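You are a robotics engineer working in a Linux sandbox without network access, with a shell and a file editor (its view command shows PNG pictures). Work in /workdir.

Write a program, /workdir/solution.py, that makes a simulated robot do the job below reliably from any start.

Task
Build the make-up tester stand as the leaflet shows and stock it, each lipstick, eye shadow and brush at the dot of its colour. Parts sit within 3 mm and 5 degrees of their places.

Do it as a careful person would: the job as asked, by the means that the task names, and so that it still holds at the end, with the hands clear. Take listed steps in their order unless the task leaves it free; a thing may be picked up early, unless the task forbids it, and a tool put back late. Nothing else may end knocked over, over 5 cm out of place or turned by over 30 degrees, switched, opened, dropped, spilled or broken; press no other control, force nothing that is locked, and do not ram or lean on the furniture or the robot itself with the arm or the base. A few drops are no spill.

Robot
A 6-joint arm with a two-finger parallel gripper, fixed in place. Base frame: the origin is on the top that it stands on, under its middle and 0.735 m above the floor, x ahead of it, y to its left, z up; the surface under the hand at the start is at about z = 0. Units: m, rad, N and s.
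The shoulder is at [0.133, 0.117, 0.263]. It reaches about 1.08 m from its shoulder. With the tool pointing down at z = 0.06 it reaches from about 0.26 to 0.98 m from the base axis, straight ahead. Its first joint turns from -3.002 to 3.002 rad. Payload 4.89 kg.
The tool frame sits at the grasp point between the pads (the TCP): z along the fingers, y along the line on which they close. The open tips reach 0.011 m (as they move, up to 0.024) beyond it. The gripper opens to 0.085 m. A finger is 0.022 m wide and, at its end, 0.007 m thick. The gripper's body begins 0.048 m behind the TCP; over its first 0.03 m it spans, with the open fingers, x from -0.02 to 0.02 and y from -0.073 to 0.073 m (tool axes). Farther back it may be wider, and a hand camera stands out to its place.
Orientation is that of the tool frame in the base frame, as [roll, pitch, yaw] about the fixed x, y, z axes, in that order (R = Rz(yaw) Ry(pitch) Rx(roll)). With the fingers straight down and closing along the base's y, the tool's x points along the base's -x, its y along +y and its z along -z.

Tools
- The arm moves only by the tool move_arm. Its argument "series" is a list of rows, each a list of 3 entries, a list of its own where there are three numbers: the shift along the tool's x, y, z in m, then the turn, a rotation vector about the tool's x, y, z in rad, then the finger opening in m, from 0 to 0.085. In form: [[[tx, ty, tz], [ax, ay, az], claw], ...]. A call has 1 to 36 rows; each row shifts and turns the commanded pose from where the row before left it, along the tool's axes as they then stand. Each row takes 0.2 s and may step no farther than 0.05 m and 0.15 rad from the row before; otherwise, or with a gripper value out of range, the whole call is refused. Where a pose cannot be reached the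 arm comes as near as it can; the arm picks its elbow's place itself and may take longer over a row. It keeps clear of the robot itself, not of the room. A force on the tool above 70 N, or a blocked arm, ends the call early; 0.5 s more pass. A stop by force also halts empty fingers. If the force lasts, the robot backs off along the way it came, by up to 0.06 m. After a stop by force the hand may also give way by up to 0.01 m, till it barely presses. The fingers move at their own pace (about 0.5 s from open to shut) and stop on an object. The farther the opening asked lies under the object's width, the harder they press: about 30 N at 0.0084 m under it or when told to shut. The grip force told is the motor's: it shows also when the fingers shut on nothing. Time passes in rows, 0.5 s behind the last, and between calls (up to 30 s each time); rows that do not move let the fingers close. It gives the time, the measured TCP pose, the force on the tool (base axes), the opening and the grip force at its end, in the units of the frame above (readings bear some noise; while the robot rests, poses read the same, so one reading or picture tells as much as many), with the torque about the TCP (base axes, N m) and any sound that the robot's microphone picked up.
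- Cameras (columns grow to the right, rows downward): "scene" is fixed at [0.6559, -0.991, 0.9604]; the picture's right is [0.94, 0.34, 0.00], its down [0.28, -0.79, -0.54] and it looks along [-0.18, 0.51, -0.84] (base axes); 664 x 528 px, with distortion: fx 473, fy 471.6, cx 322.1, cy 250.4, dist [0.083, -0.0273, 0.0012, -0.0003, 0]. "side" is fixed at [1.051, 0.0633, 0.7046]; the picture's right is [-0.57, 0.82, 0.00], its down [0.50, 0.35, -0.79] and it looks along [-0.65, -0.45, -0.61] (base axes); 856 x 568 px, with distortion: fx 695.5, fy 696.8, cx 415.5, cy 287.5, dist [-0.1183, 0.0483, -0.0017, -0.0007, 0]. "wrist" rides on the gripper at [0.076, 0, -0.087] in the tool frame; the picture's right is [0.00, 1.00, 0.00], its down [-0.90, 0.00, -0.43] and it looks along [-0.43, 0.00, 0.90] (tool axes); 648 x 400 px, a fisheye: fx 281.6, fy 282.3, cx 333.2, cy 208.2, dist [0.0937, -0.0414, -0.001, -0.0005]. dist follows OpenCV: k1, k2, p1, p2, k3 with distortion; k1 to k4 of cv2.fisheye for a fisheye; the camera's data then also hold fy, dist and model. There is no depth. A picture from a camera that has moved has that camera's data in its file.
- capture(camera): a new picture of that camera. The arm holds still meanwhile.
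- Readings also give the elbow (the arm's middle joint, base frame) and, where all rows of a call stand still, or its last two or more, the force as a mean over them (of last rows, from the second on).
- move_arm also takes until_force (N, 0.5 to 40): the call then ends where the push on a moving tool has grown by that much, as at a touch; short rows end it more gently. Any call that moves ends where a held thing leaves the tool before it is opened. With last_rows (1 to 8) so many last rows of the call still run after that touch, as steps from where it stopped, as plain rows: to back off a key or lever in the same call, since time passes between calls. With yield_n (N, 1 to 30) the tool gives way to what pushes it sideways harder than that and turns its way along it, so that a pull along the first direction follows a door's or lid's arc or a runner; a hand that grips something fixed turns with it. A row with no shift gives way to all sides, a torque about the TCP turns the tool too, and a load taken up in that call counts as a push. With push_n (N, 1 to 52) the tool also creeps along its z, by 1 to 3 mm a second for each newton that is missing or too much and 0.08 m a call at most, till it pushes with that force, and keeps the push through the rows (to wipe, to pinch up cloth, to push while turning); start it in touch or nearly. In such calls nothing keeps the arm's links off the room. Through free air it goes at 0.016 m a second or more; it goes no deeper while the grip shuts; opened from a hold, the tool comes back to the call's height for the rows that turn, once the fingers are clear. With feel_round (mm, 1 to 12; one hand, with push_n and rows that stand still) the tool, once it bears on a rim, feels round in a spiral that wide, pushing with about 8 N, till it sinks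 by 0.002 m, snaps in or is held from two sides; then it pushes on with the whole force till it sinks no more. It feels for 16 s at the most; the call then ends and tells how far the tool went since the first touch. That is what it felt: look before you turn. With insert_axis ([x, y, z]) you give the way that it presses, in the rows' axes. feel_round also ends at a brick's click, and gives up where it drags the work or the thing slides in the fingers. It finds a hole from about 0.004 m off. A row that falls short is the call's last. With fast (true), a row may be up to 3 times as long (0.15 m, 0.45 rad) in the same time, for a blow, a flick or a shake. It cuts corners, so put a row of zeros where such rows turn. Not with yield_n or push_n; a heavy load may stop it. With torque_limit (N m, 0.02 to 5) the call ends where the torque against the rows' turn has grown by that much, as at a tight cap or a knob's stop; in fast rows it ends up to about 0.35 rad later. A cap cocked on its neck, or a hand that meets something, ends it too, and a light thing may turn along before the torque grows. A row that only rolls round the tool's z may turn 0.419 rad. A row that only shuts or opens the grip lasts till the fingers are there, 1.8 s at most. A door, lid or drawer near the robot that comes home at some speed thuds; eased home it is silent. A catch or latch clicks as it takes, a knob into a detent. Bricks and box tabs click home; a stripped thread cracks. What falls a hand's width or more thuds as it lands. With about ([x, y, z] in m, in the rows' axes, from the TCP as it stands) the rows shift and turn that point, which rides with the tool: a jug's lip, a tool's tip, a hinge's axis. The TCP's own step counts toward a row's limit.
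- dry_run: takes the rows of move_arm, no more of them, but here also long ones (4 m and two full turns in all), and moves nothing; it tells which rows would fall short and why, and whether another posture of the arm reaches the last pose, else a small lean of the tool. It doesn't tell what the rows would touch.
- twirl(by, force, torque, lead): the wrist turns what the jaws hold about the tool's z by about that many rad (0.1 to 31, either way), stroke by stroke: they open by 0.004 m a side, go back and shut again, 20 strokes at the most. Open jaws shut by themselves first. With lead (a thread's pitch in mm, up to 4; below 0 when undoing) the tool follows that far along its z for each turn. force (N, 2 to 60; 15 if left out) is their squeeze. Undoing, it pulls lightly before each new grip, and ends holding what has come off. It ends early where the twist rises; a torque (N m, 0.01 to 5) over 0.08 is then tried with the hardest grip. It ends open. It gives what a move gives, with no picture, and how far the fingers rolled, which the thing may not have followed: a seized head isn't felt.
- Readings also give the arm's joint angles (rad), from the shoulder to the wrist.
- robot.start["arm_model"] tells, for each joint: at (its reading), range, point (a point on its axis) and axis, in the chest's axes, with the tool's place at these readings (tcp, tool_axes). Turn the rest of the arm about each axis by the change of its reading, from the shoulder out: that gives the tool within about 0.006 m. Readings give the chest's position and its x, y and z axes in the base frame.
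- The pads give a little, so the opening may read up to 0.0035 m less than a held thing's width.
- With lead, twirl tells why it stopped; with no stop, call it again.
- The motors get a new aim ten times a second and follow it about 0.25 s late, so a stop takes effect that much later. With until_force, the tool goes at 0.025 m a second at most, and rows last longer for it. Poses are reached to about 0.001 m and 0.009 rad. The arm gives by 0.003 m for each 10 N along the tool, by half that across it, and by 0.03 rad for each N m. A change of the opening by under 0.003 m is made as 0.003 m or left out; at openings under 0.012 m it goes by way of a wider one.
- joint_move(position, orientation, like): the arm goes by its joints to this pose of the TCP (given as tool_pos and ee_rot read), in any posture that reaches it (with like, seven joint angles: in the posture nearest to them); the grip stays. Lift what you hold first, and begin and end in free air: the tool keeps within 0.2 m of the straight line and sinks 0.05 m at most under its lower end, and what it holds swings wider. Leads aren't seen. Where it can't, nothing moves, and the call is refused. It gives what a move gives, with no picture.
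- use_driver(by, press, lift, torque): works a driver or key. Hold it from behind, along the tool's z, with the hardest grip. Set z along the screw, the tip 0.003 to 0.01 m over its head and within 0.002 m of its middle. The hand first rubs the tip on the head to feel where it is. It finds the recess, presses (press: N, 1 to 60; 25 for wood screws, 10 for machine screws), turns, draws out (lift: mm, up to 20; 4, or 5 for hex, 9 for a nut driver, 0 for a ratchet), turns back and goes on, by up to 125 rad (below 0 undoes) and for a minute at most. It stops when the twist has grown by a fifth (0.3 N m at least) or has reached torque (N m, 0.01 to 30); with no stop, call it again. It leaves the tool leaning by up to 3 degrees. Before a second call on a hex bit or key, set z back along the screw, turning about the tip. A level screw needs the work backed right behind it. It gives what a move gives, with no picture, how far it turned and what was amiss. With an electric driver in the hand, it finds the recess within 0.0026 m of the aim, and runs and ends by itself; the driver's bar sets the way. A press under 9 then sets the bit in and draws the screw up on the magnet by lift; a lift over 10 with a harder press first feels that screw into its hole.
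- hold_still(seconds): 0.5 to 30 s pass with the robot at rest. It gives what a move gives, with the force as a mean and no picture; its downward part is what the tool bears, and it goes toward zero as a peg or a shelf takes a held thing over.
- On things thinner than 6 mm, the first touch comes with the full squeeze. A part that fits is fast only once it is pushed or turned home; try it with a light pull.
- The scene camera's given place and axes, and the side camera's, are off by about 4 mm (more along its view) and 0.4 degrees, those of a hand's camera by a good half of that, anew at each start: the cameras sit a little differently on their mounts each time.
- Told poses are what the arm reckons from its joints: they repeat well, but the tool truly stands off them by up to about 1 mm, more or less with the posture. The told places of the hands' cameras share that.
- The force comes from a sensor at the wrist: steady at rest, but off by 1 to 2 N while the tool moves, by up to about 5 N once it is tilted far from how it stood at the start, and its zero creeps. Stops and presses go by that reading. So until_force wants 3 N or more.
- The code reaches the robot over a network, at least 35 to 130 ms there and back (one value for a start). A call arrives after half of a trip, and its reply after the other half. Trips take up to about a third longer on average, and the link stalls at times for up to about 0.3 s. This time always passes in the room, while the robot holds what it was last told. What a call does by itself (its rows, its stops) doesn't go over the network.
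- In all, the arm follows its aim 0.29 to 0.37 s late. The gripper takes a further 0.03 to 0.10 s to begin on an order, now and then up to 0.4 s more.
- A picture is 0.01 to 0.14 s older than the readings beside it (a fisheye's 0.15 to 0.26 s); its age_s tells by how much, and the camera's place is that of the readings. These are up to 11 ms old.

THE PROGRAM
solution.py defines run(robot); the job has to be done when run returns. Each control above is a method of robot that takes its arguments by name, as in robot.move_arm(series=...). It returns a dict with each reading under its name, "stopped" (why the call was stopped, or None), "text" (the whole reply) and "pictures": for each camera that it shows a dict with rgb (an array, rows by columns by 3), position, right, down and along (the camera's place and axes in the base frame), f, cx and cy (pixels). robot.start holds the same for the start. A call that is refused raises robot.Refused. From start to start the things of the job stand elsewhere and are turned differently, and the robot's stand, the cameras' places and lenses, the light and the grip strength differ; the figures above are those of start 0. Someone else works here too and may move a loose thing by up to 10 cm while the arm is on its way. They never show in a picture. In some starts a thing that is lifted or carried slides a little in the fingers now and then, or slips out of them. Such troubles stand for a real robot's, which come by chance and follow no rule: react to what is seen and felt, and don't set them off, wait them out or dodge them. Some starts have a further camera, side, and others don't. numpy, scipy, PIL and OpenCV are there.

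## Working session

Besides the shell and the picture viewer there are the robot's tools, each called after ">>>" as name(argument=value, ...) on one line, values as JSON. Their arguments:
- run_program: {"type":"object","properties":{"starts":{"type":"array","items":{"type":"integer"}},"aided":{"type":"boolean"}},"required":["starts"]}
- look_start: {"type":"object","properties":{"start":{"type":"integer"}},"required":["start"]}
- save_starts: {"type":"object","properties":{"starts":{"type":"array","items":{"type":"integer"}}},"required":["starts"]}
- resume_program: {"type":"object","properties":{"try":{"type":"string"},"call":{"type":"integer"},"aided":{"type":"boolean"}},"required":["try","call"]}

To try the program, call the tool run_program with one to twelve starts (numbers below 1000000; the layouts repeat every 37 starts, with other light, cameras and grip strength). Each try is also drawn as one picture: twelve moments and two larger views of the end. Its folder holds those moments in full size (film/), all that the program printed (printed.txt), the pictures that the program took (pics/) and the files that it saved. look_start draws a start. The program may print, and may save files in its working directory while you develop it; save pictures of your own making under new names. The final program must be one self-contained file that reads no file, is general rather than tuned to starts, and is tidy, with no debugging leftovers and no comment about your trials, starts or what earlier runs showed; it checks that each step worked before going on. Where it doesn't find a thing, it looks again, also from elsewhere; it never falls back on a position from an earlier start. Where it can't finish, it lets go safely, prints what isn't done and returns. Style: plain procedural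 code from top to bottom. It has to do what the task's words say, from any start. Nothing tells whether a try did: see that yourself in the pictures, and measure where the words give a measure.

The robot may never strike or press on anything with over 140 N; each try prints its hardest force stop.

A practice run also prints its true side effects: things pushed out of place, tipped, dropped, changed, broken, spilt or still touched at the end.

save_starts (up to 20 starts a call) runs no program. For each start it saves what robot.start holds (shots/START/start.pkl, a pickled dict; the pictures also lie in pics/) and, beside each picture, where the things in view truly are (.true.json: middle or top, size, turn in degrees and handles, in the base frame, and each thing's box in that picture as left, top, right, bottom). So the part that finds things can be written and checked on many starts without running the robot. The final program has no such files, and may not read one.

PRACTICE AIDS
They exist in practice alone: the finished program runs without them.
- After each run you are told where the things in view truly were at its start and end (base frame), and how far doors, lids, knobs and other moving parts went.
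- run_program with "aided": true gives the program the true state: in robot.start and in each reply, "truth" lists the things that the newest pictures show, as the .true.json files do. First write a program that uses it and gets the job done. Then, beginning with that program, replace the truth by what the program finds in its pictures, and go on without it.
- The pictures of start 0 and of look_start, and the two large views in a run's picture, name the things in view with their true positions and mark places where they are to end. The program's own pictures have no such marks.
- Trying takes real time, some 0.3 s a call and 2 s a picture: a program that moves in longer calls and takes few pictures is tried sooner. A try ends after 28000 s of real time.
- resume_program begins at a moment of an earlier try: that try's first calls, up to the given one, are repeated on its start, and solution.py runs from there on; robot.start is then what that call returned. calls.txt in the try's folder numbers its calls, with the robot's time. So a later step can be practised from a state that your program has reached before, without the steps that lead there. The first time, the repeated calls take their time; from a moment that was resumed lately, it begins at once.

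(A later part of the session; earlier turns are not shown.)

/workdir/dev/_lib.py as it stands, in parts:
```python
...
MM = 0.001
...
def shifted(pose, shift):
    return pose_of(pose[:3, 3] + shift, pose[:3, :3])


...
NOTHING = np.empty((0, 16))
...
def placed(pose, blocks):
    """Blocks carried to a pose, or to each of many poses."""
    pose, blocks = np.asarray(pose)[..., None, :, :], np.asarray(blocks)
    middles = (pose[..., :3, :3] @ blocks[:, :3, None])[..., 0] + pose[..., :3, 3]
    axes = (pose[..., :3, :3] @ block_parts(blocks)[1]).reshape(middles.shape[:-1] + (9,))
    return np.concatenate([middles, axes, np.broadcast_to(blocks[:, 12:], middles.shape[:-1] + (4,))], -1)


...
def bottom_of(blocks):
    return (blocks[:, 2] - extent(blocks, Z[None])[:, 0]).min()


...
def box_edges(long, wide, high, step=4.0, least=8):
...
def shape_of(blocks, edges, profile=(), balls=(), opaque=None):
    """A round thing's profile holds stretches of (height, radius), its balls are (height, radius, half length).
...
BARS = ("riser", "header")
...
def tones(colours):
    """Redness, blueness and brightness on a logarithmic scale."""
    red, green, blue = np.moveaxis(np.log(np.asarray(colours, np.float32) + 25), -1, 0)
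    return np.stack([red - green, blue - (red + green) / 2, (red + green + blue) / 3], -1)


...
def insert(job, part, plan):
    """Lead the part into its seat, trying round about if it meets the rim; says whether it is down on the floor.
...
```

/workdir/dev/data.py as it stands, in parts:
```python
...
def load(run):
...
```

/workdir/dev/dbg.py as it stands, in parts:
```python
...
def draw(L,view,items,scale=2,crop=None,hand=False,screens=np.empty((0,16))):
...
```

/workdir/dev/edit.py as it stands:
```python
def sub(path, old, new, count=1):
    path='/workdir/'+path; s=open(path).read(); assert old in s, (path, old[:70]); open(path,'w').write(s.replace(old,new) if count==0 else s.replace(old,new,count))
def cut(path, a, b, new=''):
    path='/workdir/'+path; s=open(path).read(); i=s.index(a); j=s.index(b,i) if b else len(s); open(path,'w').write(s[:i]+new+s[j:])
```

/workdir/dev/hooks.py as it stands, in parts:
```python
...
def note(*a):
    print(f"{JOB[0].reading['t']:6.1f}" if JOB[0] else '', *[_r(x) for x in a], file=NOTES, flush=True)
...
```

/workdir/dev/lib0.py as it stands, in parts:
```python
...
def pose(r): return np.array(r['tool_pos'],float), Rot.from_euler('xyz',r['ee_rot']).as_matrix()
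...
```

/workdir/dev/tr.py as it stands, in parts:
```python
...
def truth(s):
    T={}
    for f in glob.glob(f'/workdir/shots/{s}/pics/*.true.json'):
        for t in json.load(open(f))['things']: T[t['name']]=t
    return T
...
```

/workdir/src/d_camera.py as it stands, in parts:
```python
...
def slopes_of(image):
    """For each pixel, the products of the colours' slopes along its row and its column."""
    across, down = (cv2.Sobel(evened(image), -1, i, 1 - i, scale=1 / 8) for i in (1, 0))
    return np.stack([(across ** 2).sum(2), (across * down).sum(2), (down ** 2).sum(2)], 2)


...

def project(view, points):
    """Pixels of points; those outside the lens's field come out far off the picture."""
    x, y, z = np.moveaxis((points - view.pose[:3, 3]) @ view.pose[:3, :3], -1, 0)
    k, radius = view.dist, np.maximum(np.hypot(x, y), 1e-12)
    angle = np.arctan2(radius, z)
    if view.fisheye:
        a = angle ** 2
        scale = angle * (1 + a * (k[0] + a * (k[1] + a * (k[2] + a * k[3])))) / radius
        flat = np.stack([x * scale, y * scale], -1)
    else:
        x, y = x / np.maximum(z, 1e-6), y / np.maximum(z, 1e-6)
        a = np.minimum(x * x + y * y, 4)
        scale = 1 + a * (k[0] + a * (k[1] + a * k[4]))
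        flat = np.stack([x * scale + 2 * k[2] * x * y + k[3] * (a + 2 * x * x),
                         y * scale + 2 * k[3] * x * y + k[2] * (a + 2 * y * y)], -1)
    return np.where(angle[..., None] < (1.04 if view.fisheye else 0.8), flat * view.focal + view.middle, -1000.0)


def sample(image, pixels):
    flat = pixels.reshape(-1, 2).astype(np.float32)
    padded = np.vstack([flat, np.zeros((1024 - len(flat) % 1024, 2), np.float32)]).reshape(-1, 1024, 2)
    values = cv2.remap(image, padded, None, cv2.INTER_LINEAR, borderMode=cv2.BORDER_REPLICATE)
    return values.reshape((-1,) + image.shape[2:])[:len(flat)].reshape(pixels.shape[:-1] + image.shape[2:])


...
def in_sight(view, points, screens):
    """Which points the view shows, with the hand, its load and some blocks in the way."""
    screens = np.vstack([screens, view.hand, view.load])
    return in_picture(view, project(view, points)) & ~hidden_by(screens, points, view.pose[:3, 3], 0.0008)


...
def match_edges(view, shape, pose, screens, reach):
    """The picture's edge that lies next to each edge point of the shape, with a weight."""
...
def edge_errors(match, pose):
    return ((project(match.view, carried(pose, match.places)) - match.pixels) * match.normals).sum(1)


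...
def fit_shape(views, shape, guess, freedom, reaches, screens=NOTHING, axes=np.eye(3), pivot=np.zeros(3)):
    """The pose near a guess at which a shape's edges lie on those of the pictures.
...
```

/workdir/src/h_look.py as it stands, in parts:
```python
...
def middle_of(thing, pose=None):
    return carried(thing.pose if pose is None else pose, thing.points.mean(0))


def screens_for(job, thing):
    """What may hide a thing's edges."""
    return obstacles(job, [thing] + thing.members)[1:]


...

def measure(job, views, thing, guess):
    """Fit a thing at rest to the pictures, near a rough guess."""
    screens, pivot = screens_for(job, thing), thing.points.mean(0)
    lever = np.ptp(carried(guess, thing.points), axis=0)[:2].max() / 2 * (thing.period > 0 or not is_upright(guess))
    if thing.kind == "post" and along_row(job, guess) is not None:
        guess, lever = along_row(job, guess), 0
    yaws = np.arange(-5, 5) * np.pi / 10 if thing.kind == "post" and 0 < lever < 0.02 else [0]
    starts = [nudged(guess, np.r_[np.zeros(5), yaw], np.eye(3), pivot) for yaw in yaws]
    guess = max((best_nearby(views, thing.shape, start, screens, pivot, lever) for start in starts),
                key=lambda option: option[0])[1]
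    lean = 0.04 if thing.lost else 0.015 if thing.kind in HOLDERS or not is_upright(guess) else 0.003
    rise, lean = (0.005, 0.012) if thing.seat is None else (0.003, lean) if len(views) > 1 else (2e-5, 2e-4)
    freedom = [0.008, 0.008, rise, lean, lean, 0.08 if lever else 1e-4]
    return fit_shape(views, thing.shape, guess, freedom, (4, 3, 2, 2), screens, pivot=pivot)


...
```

View /workdir/v/a.png

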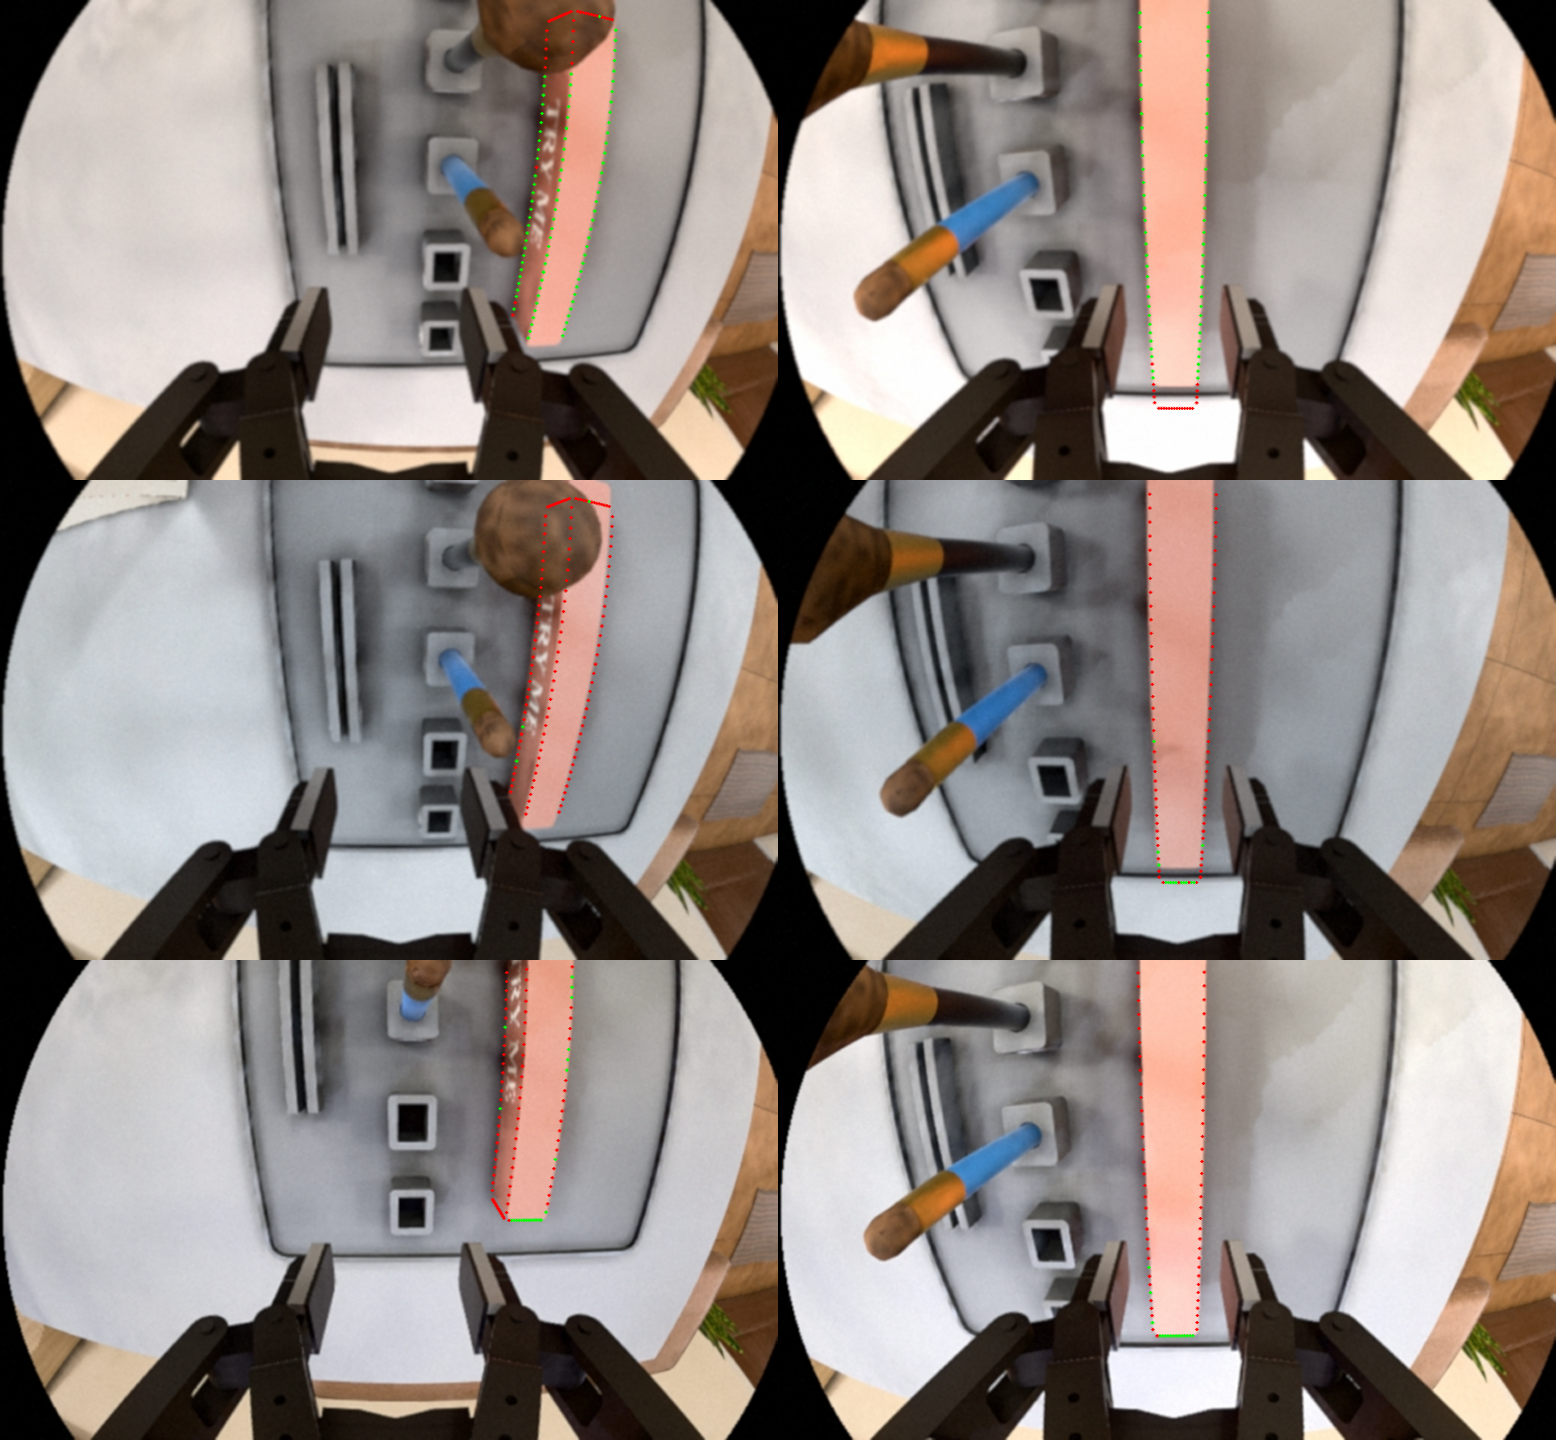

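```bash
cd /workdir/dev; cat > /tmp/s1.py <<'E'
import sys; sys.path.insert(0,'/workdir/dev')
from data import *
ims=[]
for run in ('020_start72','020_start78','020_start73','020_start75','020_start76','020_start77'):
    job,D,V=load(run); t=[x for x in job.things if x.name=='header'][0]
    i=[i for i,e in enumerate(D['log']) if e['load']=='header' and e['tag'].startswith('aim')][2]
    e=D['log'][i]; V[i].load=NOTHING
    ims.append(draw(L,V[i],[(t.shape,e['hand']@D['log'][i+1]['hold'])],1.2))
cv2.imwrite('/workdir/v/a.png',np.vstack([np.hstack(ims[i:i+2]) for i in range(0,6,2)]))
E
python3 /tmp/s1.py; for s in 72 78 73 75 76 77; do sed -n '/===== header/,$p' ../runs/020_start$s/notes.txt | grep -m1 " hold "; done
```

```text
 677.4 hold [-0.01, 0.06, 0.0, 0.0, 0.01, 0.03, 0.8, 0.34] [-2.53, -0.43, 1.85, 0.0, 5.06, 0.12, 0.46, 0.2]
 668.2 hold [0.02, -0.22, -0.02, -0.0, -0.03, -0.03, 0.8, 0.32] [-1.23, -0.55, 0.9, 0.0, 2.44, 0.09, 0.53, 0.23]
 706.3 hold [-0.05, 0.22, 0.03, 0.0, -0.07, -0.03, 0.62, 0.4] [2.14, 0.45, 0.87, -0.01, -1.98, 0.01, 0.52, 0.33]
 720.6 hold [0.02, 0.55, -0.04, 0.0, -0.03, -0.13, 0.82, 0.34] [-2.4, -0.18, 5.64, 0.0, 5.37, 0.1, 0.5, 0.27]
 641.1 hold [0.22, 0.18, -0.03, 0.0, 0.03, -0.0, 0.43, 0.23] [-0.29, 0.22, -0.52, -0.0, 0.73, 0.02, 0.58, 0.32]
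 732.5 hold [0.01, 0.03, -0.01, -0.01, 0.03, 0.07, 0.47, 0.32] [2.36, -0.0, 1.09, -0.0, -2.6, -0.06, 0.47, 0.3]
```

View /workdir/v/a.png

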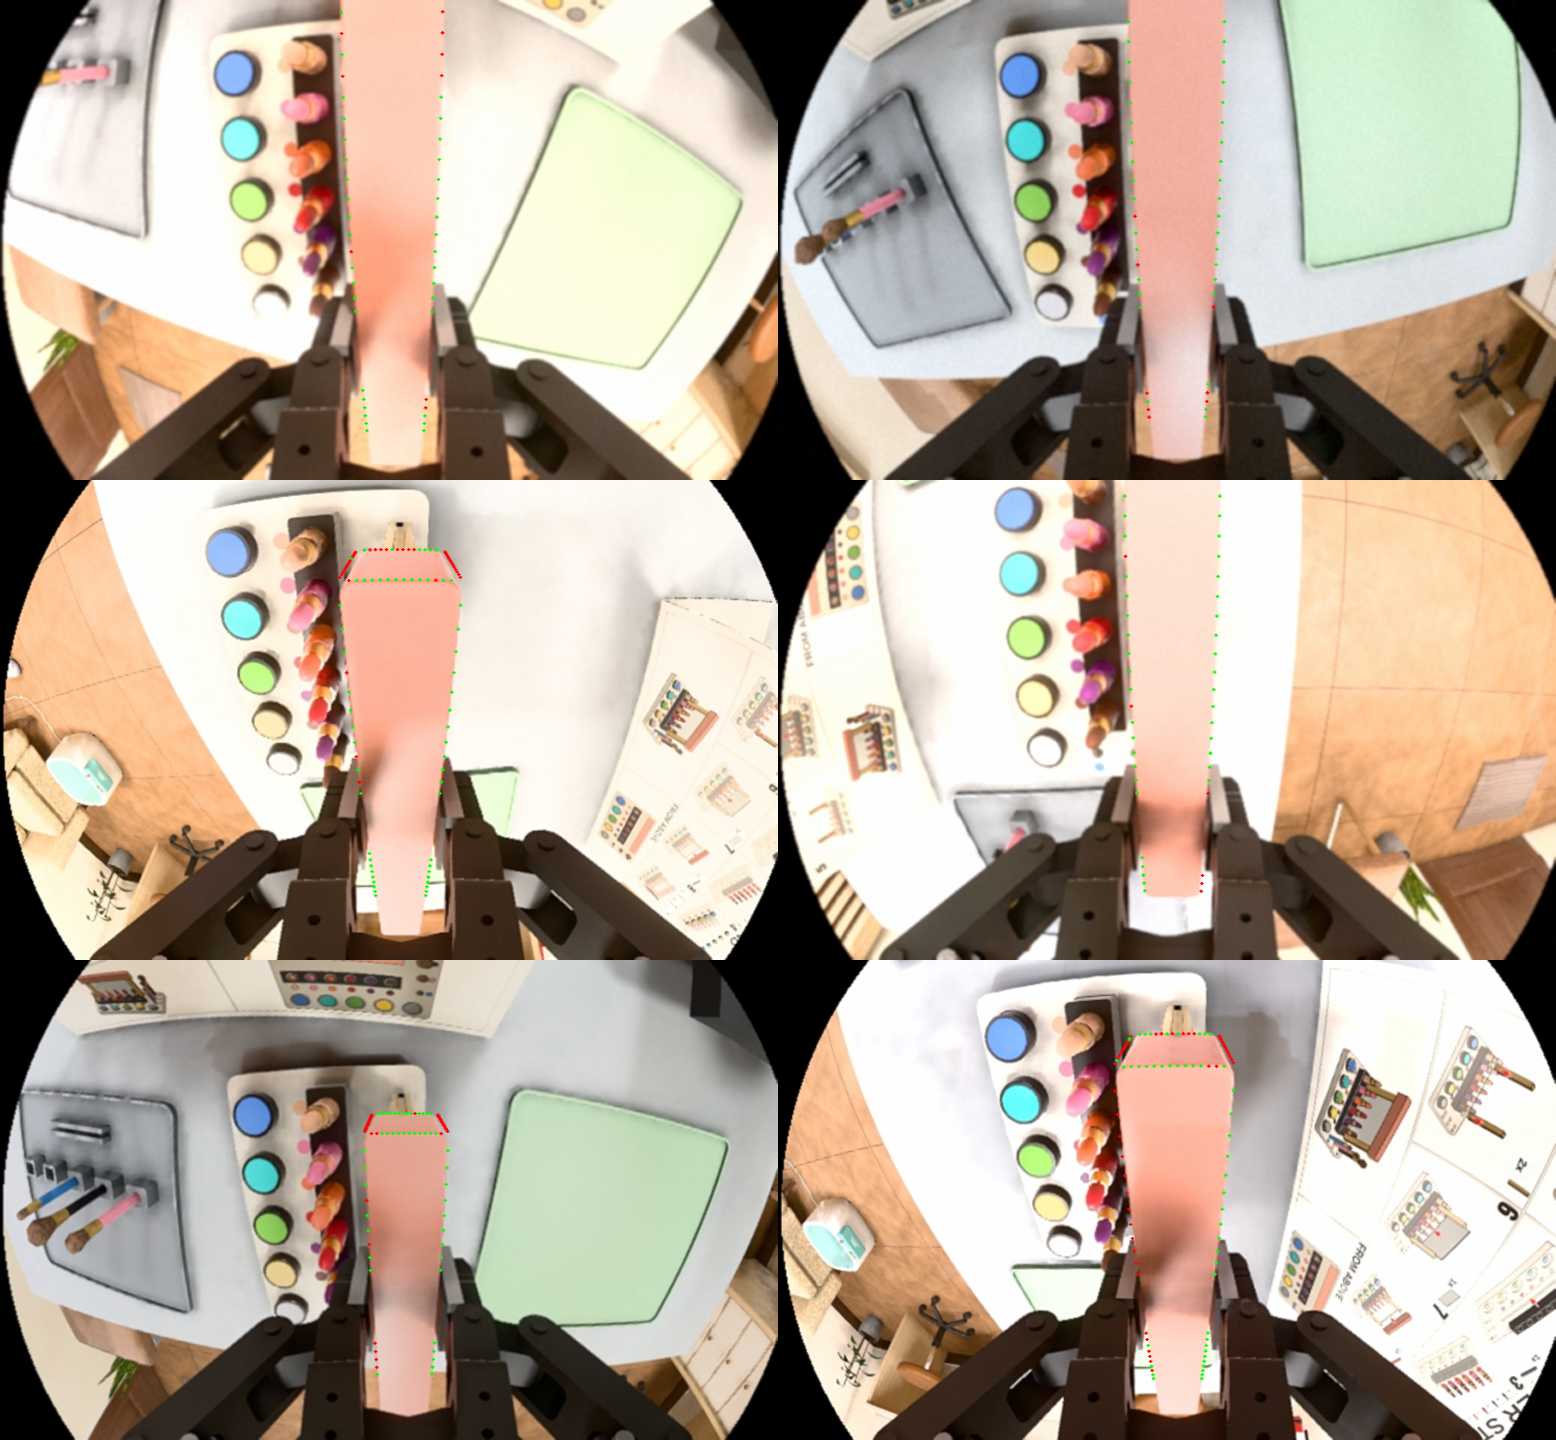

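```bash
cd /workdir/dev; cat tr.py | head -30; python3 -c "
from tr import *
T=truth(35); print(T['header']); print(T['lipstick riser'])"; ls ../runs/020_start72; ls ../runs | wc -l; ls ../runs/*/log.pkl | wc -l
```

```text
import json,glob,pickle
def truth(s):
    T={}
    for f in glob.glob(f'/workdir/shots/{s}/pics/*.true.json'):
        for t in json.load(open(f))['things']: T[t['name']]=t
    return T
def start(s): return pickle.load(open(f'/workdir/shots/{s}/start.pkl','rb'))
calls.txt
film
film.png
log.pkl
notes.txt
pics
printed.txt
solution.py
94
92Traceback (most recent call last):
  File "<string>", line 3, in <module>
    T=truth(35); print(T['header']); print(T['lipstick riser'])
                       ~^^^^^^^^^^
KeyError: 'header'
```

```bash
cd /workdir/dev; ls ../shots; python3 -c "
from tr import *
import glob
for s in range(37):
  T=truth(s)
  if T: print(s,T.get('header'),T.get('lipstick riser',{}).get('centre'))" | cut -c1-260; cat ../runs/020_start72/printed.txt | head
```

```text
0
1
10
11
12
13
14
15
16
17
18
19
2
20
21
22
23
24
25
26
27
28
29
3
30
31
32
33
34
35
36
4
5
6
7
8
9
0 None [0.499, -0.805, 0.018]
1 None [0.446, -0.755, 0.018]
2 None [0.471, -0.814, 0.018]
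3 None [0.402, -0.283, 0.018]
4 None [0.47, -0.829, 0.018]
5 None [0.139, -0.451, 0.018]
6 None [0.351, -0.287, 0.018]
7 None [0.45, -0.744, 0.018]
8 None [0.43, -0.818, 0.018]
9 None [0.34, -0.325, 0.018]
10 None [0.419, -0.254, 0.018]
11 None [0.442, -0.232, 0.018]
12 None [0.478, -0.754, 0.018]
13 None [0.154, -0.459, 0.018]
14 None [0.471, -0.78, 0.018]
15 None [0.169, -0.422, 0.018]
16 None [0.468, -0.746, 0.018]
17 None [0.376, -0.286, 0.018]
18 None [0.337, -0.343, 0.018]
19 None [0.343, -0.327, 0.018]
20 None [0.358, -0.289, 0.018]
21 None [0.45, -0.217, 0.018]
22 None [0.468, -0.783, 0.018]
23 None [0.475, -0.778, 0.018]
24 None [0.345, -0.316, 0.018]
25 None [0.455, -0.864, 0.018]
26 None [0.466, -0.752, 0.018]
27 None [0.433, -0.219, 0.018]
28 None [0.338, -0.332, 0.018]
29 None [0.451, -0.227, 0.018]
30 None [0.356, -0.3, 0.018]
31 None [0.524, -0.622, 0.014]
32 None [0.459, -0.727, 0.018]
33 None [0.36, -0.31, 0.018]
34 None [0.324, -0.34, 0.018]
35 None [0.472, -0.803, 0.018]
36 None [0.35, -0.309, 0.018]
The stand is built and stocked.
```

```bash
cd /workdir/dev; python3 -c "
from tr import *
T=truth(35); print(list(T)); print(T['lipstick riser']); print([v for k,v in T.items() if 'head' in k])"; grep -n "header" fake.py ps.py | head
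```

```text
['tester stand base', 'lipstick riser', 'beige lipstick', 'pink lipstick', 'orange lipstick', 'red lipstick', 'purple lipstick', 'brown lipstick', 'blue eye shadow', 'teal eye shadow', 'green eye shadow', 'yellow eye shadow', 'grey eye shadow', 'bronzer brush', 'blush brush', 'eye brush']
{'name': 'lipstick riser', 'centre': [0.472, -0.803, 0.018], 'size': [0.2, 0.03, 0.028], 'yaw': -89.0, 'tilt': 0, 'foot_top_z': [0.004, 0.032], 'box': [127, 139, 195, 201]}
[]
ps.py:18:        else: p=fr@upright(*np.array({'left post':(-105,0),'right post':(-155,0),'mirror':(-49.5,58),'header':(-54,-63)}[n])*MM,0)
```

```bash
cd /workdir; cp -r src /tmp/src_020; python3 - <<'E'
import sys; sys.path.insert(0,'dev')
from edit import *
sub('src/d_camera.py','''def project(view, points):''','''def tinted(view):
    """A view with the brightness levelled, in which only changes of colour make edges."""
    image = (view.image + 25) * np.exp(5.2 - view.tones[..., 2:])
    return SimpleNamespace(**{**vars(view), "image": image, "slopes": slopes_of(image)})


def project(view, points):''')
sub('src/h_look.py','''def measure(job, views, thing, guess):
    """Fit a thing at rest to the pictures, near a rough guess."""
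    screens, pivot = screens_for(job, thing), thing.points.mean(0)
''','''def lengthwise_error(views, bar, pose, screens):
    """How far a bar lies from a pose along its length, by where its long edges end in the pictures."""
    long, wide, high = np.ptp(bar.points, axis=0)
    edges = box_edges(3 * long / MM, wide / MM, high / MM - 0.5, 2.0)
    rails = shape_of(NOTHING, [edges[edges[:, 3] > 0.5]])
    shifts = np.arange(-110, 111) * MM
    scores = -20 * np.abs(shifts)
    for view in views:
        match = match_edges(view, rails, pose, screens, 2)
        found = (np.abs(edge_errors(match, pose)) < 1.2) * np.minimum(1, 2 * match.weights)
        scores += (np.abs(match.places[:, 0] - shifts[:, None]) < long / 2) @ (found - 0.5)
    return shifts[scores.argmax()]


def measure(job, views, thing, guess):
    """Fit a thing at rest to the pictures, near a rough guess."""
    screens, pivot = screens_for(job, thing), thing.points.mean(0)
    views = [tinted(view) for view in views] if thing.kind == "header" else views
''')
sub('src/h_look.py','''    return fit_shape(views, thing.shape, guess, freedom, (4, 3, 2, 2), screens, pivot=pivot)
''','''    fit = fit_shape(views, thing.shape, guess, freedom, (4, 3, 2, 2), screens, pivot=pivot)
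    error = lengthwise_error(views, thing, fit.pose, screens) if thing.kind in BARS and lever > 0.05 else 0
    if abs(error) > 0.003:
        note("lengthwise", thing.name, error * 1000)
        guess = shifted(fit.pose, fit.pose[:3, 0] * error)
        fit = fit_shape(views, thing.shape, guess, freedom, (4, 3, 2, 2), screens, pivot=pivot)
    return fit
''')
E
cat > dev/bars.py <<'E'
from data import *
import sys
name=sys.argv[1]
runs=[os.path.basename(r) for a in sys.argv[2:] for r in sorted(glob.glob('/workdir/runs/'+a+'*')) if os.path.exists(r+'/log.pkl')]
def one(run):
    try: job,D,V=load(run)
    except Exception as e: return run+' -'
    t=[x for x in job.things if x.name==name][0]; G=D['log']
    N=open(f'/workdir/runs/{run}/notes.txt').read().split('\n')
    tp=[float(l.split()[0]) for l in N if f'plan {name}' in l]
    if not tp: return run+' none'
    k=max(i for i,e in enumerate(G) if e['t']<=tp[0]+0.06); j=max(i for i in range(k) if G[i]['tag'].startswith('side_view') or G[i]['tag'].startswith('view_from_above<side'))
    # survey views
    f=min(i for i,e in enumerate(G) if e['poses'][name] is not None); sv=[f-3,f-2,f-1]
    ref=G[k+1]['poses'][name]; out=run
    def state(i):
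        for x in job.things: x.pose=G[i]['poses'][x.name]; x.done=x.name in G[i]['done']
        for x in job.parts: x.holder=G[i]['holders'][x.name]
    for lab,ii,st in (('sv',sv,f),('side',[j],j),('near',[k],k),('both',[j,k],k)):
        state(st); r=[]
        for d in (0,-.012,.012,-.03,.03,-.07,.07):
            g=shifted(ref,ref[:3,0]*d+ref[:3,1]*0.002)
            fit=measure(job,[V[i] for i in ii],t,g)
            r.append((fit.pose-ref)[:3,3]@ref[:3,0]*1000)
            if d==0: sh=fit.share; lat=(fit.pose-ref)[:3,3]@ref[:3,1]*1000
        r=np.array(r); out+=f' | {lab} {sh:.2f} y{lat:.1f} '+(f'{r[0]:.1f}' if np.ptp(r)<1.5 else ' '.join(f'{x:.0f}' for x in r))
    return out
from multiprocessing import Pool
cv2.setNumThreads(1)
for o in Pool(6).imap(one,runs): print(o,flush=True)
E
nproc; cd dev; OMP_NUM_THREADS=1 python3 bars.py header 017 018 019 020
```

```text
2
017_start53 | sv 0.36 y1.8 -0 -4 -0 -4 -4 -11 -0 | side 0.15 y2.0 113 105 92 86 125 35 125 | near 0.17 y-0.3 109 103 111 48 141 45 164 | both 0.21 y0.4 83 89 114 87 135 26 166
017_start55 | sv 0.22 y0.1 -1 -1 -1 -1 -1 -172 -1 | side 0.35 y-0.3 -102 -111 -102 -125 -4 -186 -4 | near 0.05 y0.6 -110 -110 -110 -132 132 -172 177 | both 0.17 y-0.6 -111 -119 -111 -132 132 -178 166
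017_start56 | sv 0.29 y-1.4 -1 -1 4 -1 -1 -1 174 | side 0.48 y0.0 -3 -4 -3 -3 -3 -88 -3 | near 0.10 y0.7 -110 -110 109 -136 133 -172 170 | both 0.20 y-0.4 -110 -118 -0 -136 132 -177 144
017_start57 | sv 0.30 y0.7 -1 -1 -1 -1 -1 -169 185 | side 0.28 y-0.6 -114 -114 -102 -138 -88 -182 124 | near 0.34 y-0.2 -0 -0 2 -131 -0 -173 135 | both 0.19 y-0.5 -110 -110 -108 -131 132 -182 133
017_start58 | sv 0.30 y-1.2 -1 -1 3 -1 -1 -1 172 | side 0.47 y-0.2 -29 -28 -29 -29 -30 -35 -28 | near 0.04 y-0.7 -111 -111 -109 -130 136 -180 170 | both 0.23 y-0.5 -110 -118 -108 -132 -90 -182 179
017_start59 | sv 0.43 y0.8 0 -1 0 -2 0 -2 -2 | side 0.37 y-0.2 20 21 20 19 21 21 1 | near 0.04 y0.2 111 107 112 77 146 -174 149 | both 0.15 y-0.4 111 107 111 86 134 42 150
018_start60 | sv 0.41 y-1.2 -0 -2 -0 -4 -4 -0 -0 | side 0.11 y0.9 114 55 60 -0 125 3 28 | near 0.26 y-0.3 109 102 66 65 129 44 165 | both 0.43 y0.1 0 3 3 3 3 3 34
018_start61 nonemultiprocessing.pool.RemoteTraceback: 
"""
Traceback (most recent call last):
  File "/workdir/dev/bars.py", line 22, in one
    g=shifted(ref,ref[:3,0]*d+ref[:3,1]*0.002)
                  ~~~^^^^^^
TypeError: 'NoneType' object is not subscriptable
"""

The above exception was the direct cause of the following exception:

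Traceback (most recent call last):
  File "/workdir/dev/bars.py", line 30, in <module>
    for o in Pool(6).imap(one,runs): print(o,flush=True)
             ~~~~~~~~~~~~^^^^^^^^^^
TypeError: 'NoneType' object is not subscriptable
```

```bash
cd /workdir/dev; cat > /tmp/s1.py <<'E'
import sys; sys.path.insert(0,'/workdir/dev')
from data import *
ims=[]
for run in ('017_start55','017_start59','020_start72'):
    job,D,V=load(run); t=[x for x in job.things if x.name=='header'][0]; G=D['log']
    N=open(f'/workdir/runs/{run}/notes.txt').read().split('\n')
    tp=[float(l.split()[0]) for l in N if f'plan header' in l]
    k=max(i for i,e in enumerate(G) if e['t']<=tp[0]+0.06)
    for v in (V[k],tinted(V[k])):
        ims.append(draw(L,v,[(t.shape,G[k+1]['poses']['header'])],1.2))
cv2.imwrite('/workdir/v/a.png',np.vstack([np.hstack(ims[i:i+2]) for i in range(0,6,2)]))
E
python3 /tmp/s1.py
```

```text
(no output)
```

View /workdir/v/a.png

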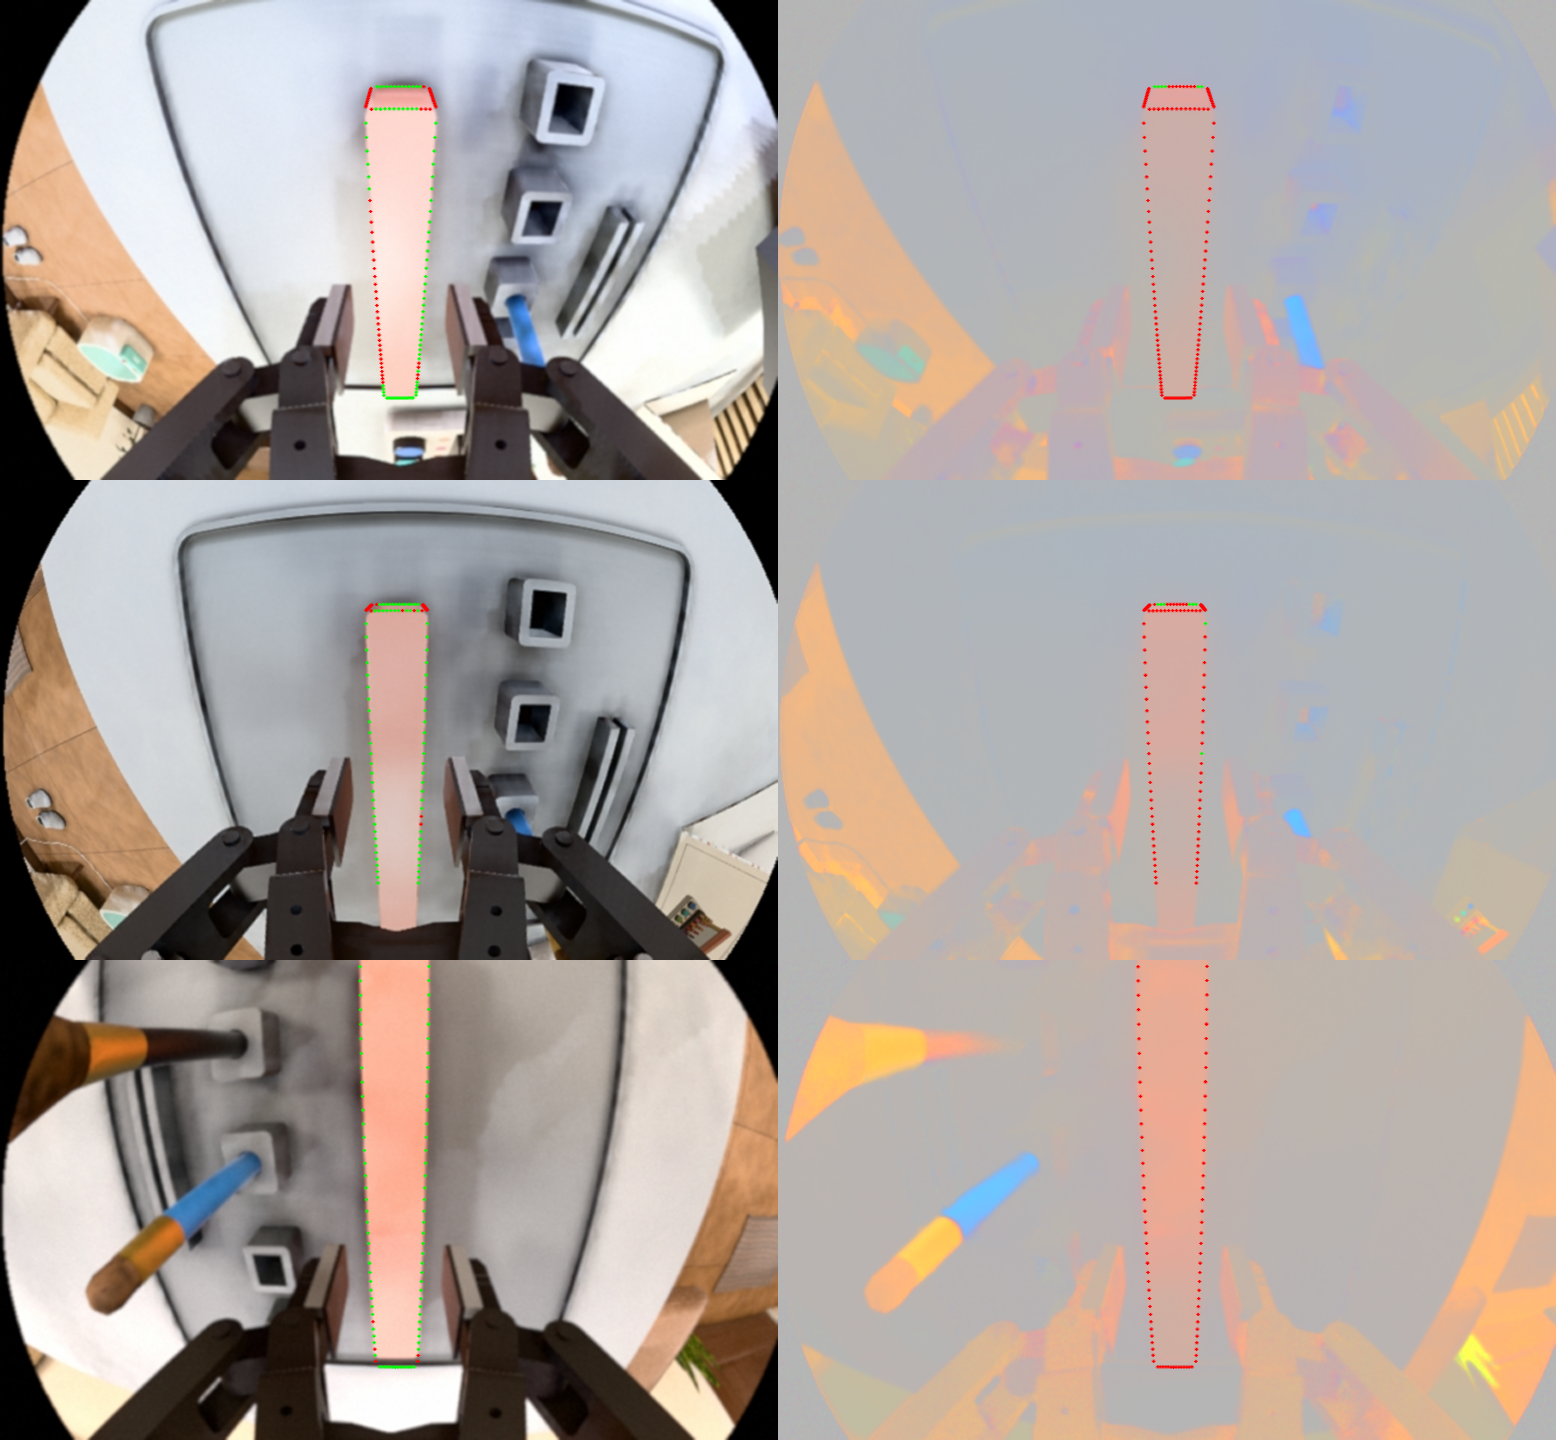

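```bash
cd /workdir; cp /tmp/src_020/d_camera.py /tmp/src_020/h_look.py src/; python3 - <<'E'
import sys; sys.path.insert(0,'dev')
from edit import *
sub('src/h_look.py','''def measure(job, views, thing, guess):
''','''def lengthwise_error(views, bar, pose, screens):
    """How far a level bar lies from a pose along its length, by where its red or its dark ends in the pictures."""
    way, middle, shifts = pose[:3, 0], middle_of(bar, pose), np.arange(-220, 221) * MM / 2
    half_height, scores = middle[2] - bottom_of(placed(pose, bar.shape.blocks)), -0.1 * np.abs(shifts)
    across = np.outer((-0.005, 0, 0.005), np.cross(Z, way))[:, None]
    for view, out in product(views, (way, -way)):
        shade = view.tones[..., 0] if bar.kind == "header" else -0.2 * view.tones[..., 2]
        shade = np.clip(shade - np.median(shade), 0, 0.3)
        ends = middle + out * bar.points[:, 0].max() + np.outer(shifts, way)
        ends = ends + np.outer(np.sign((ends - view.pose[:3, 3]) @ out), Z * half_height)
        step = sum(np.sign(d) * sample(shade, project(view, ends + across - out * d)).mean(0)
                   for d in np.array([-4.5, -3, -1.5, 1.5, 3, 4.5]) * MM) / 3
        scores += (step - 0.025) * np.all([in_sight(view, ends + out * d, screens) for d in (-0.004, 0.004)], 0)
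    return shifts[scores.argmax()]


def measure(job, views, thing, guess):
''')
sub('src/h_look.py','''    return fit_shape(views, thing.shape, guess, freedom, (4, 3, 2, 2), screens, pivot=pivot)
''','''    fit = fit_shape(views, thing.shape, guess, freedom, (4, 3, 2, 2), screens, pivot=pivot)
    error = lengthwise_error(views, thing, fit.pose, screens) if thing.kind in BARS and lever > 0.05 else 0
    if abs(error) > 0.002:
        note("lengthwise", thing.name, error * 1000)
        guess = shifted(fit.pose, fit.pose[:3, 0] * error)
        fit = fit_shape(views, thing.shape, guess, freedom, (2, 2), screens, pivot=pivot)
    return fit
''')
sub('dev/bars.py',"ref=G[k+1]['poses'][name]; out=run","ref=G[k+1]['poses'][name]; out=run\n    if ref is None: return run+' lost'")
sub('dev/bars.py',"Pool(6)","Pool(2)")
E
cd dev; OMP_NUM_THREADS=1 python3 bars.py header 017 018 019 020
```

```text
017_start53 | sv 0.91 y-0.1 -0.2 | side 0.84 y-0.0 0.0 | near 0.97 y0.0 -0.1 | both 0.91 y-0.0 0.0
017_start55 | sv 0.72 y-0.3 -0.5 | side 0.88 y-0.0 7.7 | near 0.57 y-0.2 0.0 | both 0.74 y0.0 0 -3 0 -0 -0 -0 -0
017_start56 | sv 0.73 y-2.4 -0 -3 -0 -0 -0 -0 -0 | side 0.89 y0.0 7.9 | near 0.57 y-0.2 0 -3 -0 -2 -0 -0 -0 | both 0.73 y0.0 0 -3 0 0 0 0 0
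017_start57 | sv 0.78 y0.2 -0.5 | side 0.88 y0.0 -3 -3 -3 -3 -3 -3 73 | near 0.67 y-0.2 0.0 | both 0.79 y0.0 -0 -0 -1 -1 -1 -1 -2
017_start58 | sv 0.75 y-1.8 -0.4 | side 0.88 y-0.0 8.3 | near 0.56 y-0.1 0 -3 -0 -0 -0 -0 -0 | both 0.72 y0.0 0 -3 -1 -1 -1 -1 -0
017_start59 | sv 0.90 y0.1 0.4 | side 0.87 y-0.0 1.4 | near 0.70 y0.1 0 -2 0 0 0 0 0 | both 0.80 y0.0 0 -2 -0 -0 -0 -0 -0
018_start60 | sv 0.89 y-1.7 -0.4 | side 0.86 y-0.0 0.1 | near 0.99 y0.0 -0.2 | both 0.92 y-0.0 0.0
018_start61 none
018_start62 lost
018_start63 | sv 0.88 y-0.2 -0.7 | side 0.74 y-0.2 -98 -98 109 -98 126 -98 126 | near 0.83 y0.0 2.5 | both 0.90 y-0.0 3.0
018_start64 | sv 0.78 y-3.2 3 2 4 1 1 1 1 | side 0.51 y-0.0 103 103 103 74 103 -75 103 | near 0.71 y0.0 -0 0 -3 -3 -3 -3 -3 | both 0.78 y-0.0 0 0 0 -3 -2 0 -2
018_start65 | sv 0.73 y-1.4 0.0 | side 0.90 y0.0 -0.2 | near 0.80 y-0.0 0.0 | both 0.85 y0.0 -0.0
018_start66 | sv 0.77 y-0.3 -0.3 | side 0.88 y0.0 9.0 | near 0.80 y-0.1 0 -3 -0 -0 -0 -0 0 | both 0.81 y-0.0 -0 -3 -1 -0 -0 -1 -0
018_start67 | sv 0.81 y-0.0 -3.1 | side 0.86 y-0.0 -3 -5 -5 -3 -3 -5 -5 | near 0.55 y0.1 -2 -2 -2 -2 -4 -4 -2 | both 0.79 y0.1 -2.5
018_start68 | sv 0.75 y2.3 -1.8 | side 0.83 y-0.0 -0.2 | near 0.99 y0.0 0.1 | both 0.90 y-0.0 0.0
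018_start69 lost
018_start70 | sv 0.69 y-0.0 0.2 | side 0.88 y0.0 -2 -3 -2 -2 73 -2 73 | near 0.79 y-0.1 0 -2 -0 -0 -0 -0 -0 | both 0.79 y0.0 0 -2 -0 -0 -0 -0 -0
018_start71 none
019_start61 | sv 0.74 y-0.9 -0.7 | side 0.88 y-0.0 7.0 | near 0.76 y0.0 -0 -3 -0 -0 -0 -0 -0 | both 0.83 y0.0 -0.0
019_start64 | sv 0.65 y-0.6 -2.2 | side 0.53 y0.1 91 91 91 6 91 6 91 | near 0.63 y-0.1 -2 -2 -5 -3 -3 -3 -5 | both 0.73 y-0.0 -2 -2 -5 -5 -5 -5 -5
019_start71 | sv 0.91 y-2.3 -0.1 | side 0.87 y-0.0 9.3 | near 0.75 y0.0 0.0 | both 0.82 y-0.0 0.0
020_start72 | sv 0.86 y-0.0 7.4 | side 0.52 y-0.0 -93 -93 -93 -93 -61 -93 142 | near 0.78 y0.0 4.0 | both 0.87 y0.0 4.0
020_start73 | sv 0.76 y0.1 -0.2 | side 0.89 y0.0 -2 0 -2 -2 -2 -2 -2 | near 0.74 y-0.1 0.5 | both 0.81 y0.0 0.0
020_start74 none
020_start75 | sv 0.81 y-0.7 -0 -0 2 -0 -0 -0 -0 | side 0.84 y0.1 0.1 | near 1.00 y-0.0 -0.2 | both 0.91 y-0.0 0.0
020_start76 | sv 0.83 y-0.2 -0.6 | side 0.89 y0.0 0.1 | near 0.75 y0.1 -0.2 | both 0.83 y0.0 0.0
020_start77 | sv 0.83 y-1.2 0.4 | side 0.88 y0.1 9.3 | near 0.74 y-0.1 0 -2 0 0 0 0 0 | both 0.82 y0.0 -0.0
020_start78 | sv 0.87 y-0.9 7.1 | side 0.55 y0.0 -82 -82 -82 -82 -64 -82 22 | near 1.00 y0.0 7 5 7 7 7 5 7 | both 0.99 y0.0 7 5 7 5 5 5 5
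020_start79 | sv 0.81 y1.7 0.3 | side 0.75 y0.0 -1.0 | near 0.89 y-0.0 0.1 | both 0.79 y-0.0 -0.0
020_start80 | sv 0.67 y-1.7 -0.3 | side 0.85 y-0.0 7.8 | near 0.74 y0.0 -0.0 | both 0.82 y0.0 0 -3 -0 -1 0 -0 0
020_start81 | sv 0.89 y0.2 0.6 | side 0.60 y0.1 109 -97 110 -97 128 -97 128 | near 0.83 y0.0 5.0 | both 0.88 y0.0 5.0
020_start82 | sv 0.80 y-0.9 1.0 | side 0.84 y0.1 0.0 | near 0.85 y-0.1 -2.8 | both 0.78 y-0.0 -2.9
020_start83 | sv 0.73 y0.0 -0.2 | side 0.59 y0.1 73 73 73 73 73 -2 73 | near 0.76 y-0.3 0 -3 0 0 0 0 0 | both 0.82 y0.0 -0 -3 -2 -2 -2 -1 -2
```

```bash
cd /workdir/dev; cat > /tmp/s1.py <<'E'
import sys; sys.path.insert(0,'/workdir/dev')
from data import *
ims=[]
for run,w in (('017_start55',0),('019_start71',0),('020_start81',0),('020_start81',1),('018_start63',0),('018_start63',1),('020_start82',1),('019_start64',1)):
    job,D,V=load(run); t=[x for x in job.things if x.name=='header'][0]; G=D['log']
    N=open(f'/workdir/runs/{run}/notes.txt').read().split('\n')
    tp=[float(l.split()[0]) for l in N if f'plan header' in l]
    k=max(i for i,e in enumerate(G) if e['t']<=tp[0]+0.06)
    j=max(i for i in range(k) if G[i]['tag'].startswith('side_view') or G[i]['tag'].startswith('view_from_above<side'))
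    ims.append(draw(L,V[k if w else j],[(t.shape,G[k+1]['poses']['header'])],1.2,(400,480)))
cv2.imwrite('/workdir/v/a.png',np.vstack([np.hstack(ims[i:i+4]) for i in range(0,8,4)]))
E
python3 /tmp/s1.py
```

```text
(no output)
```

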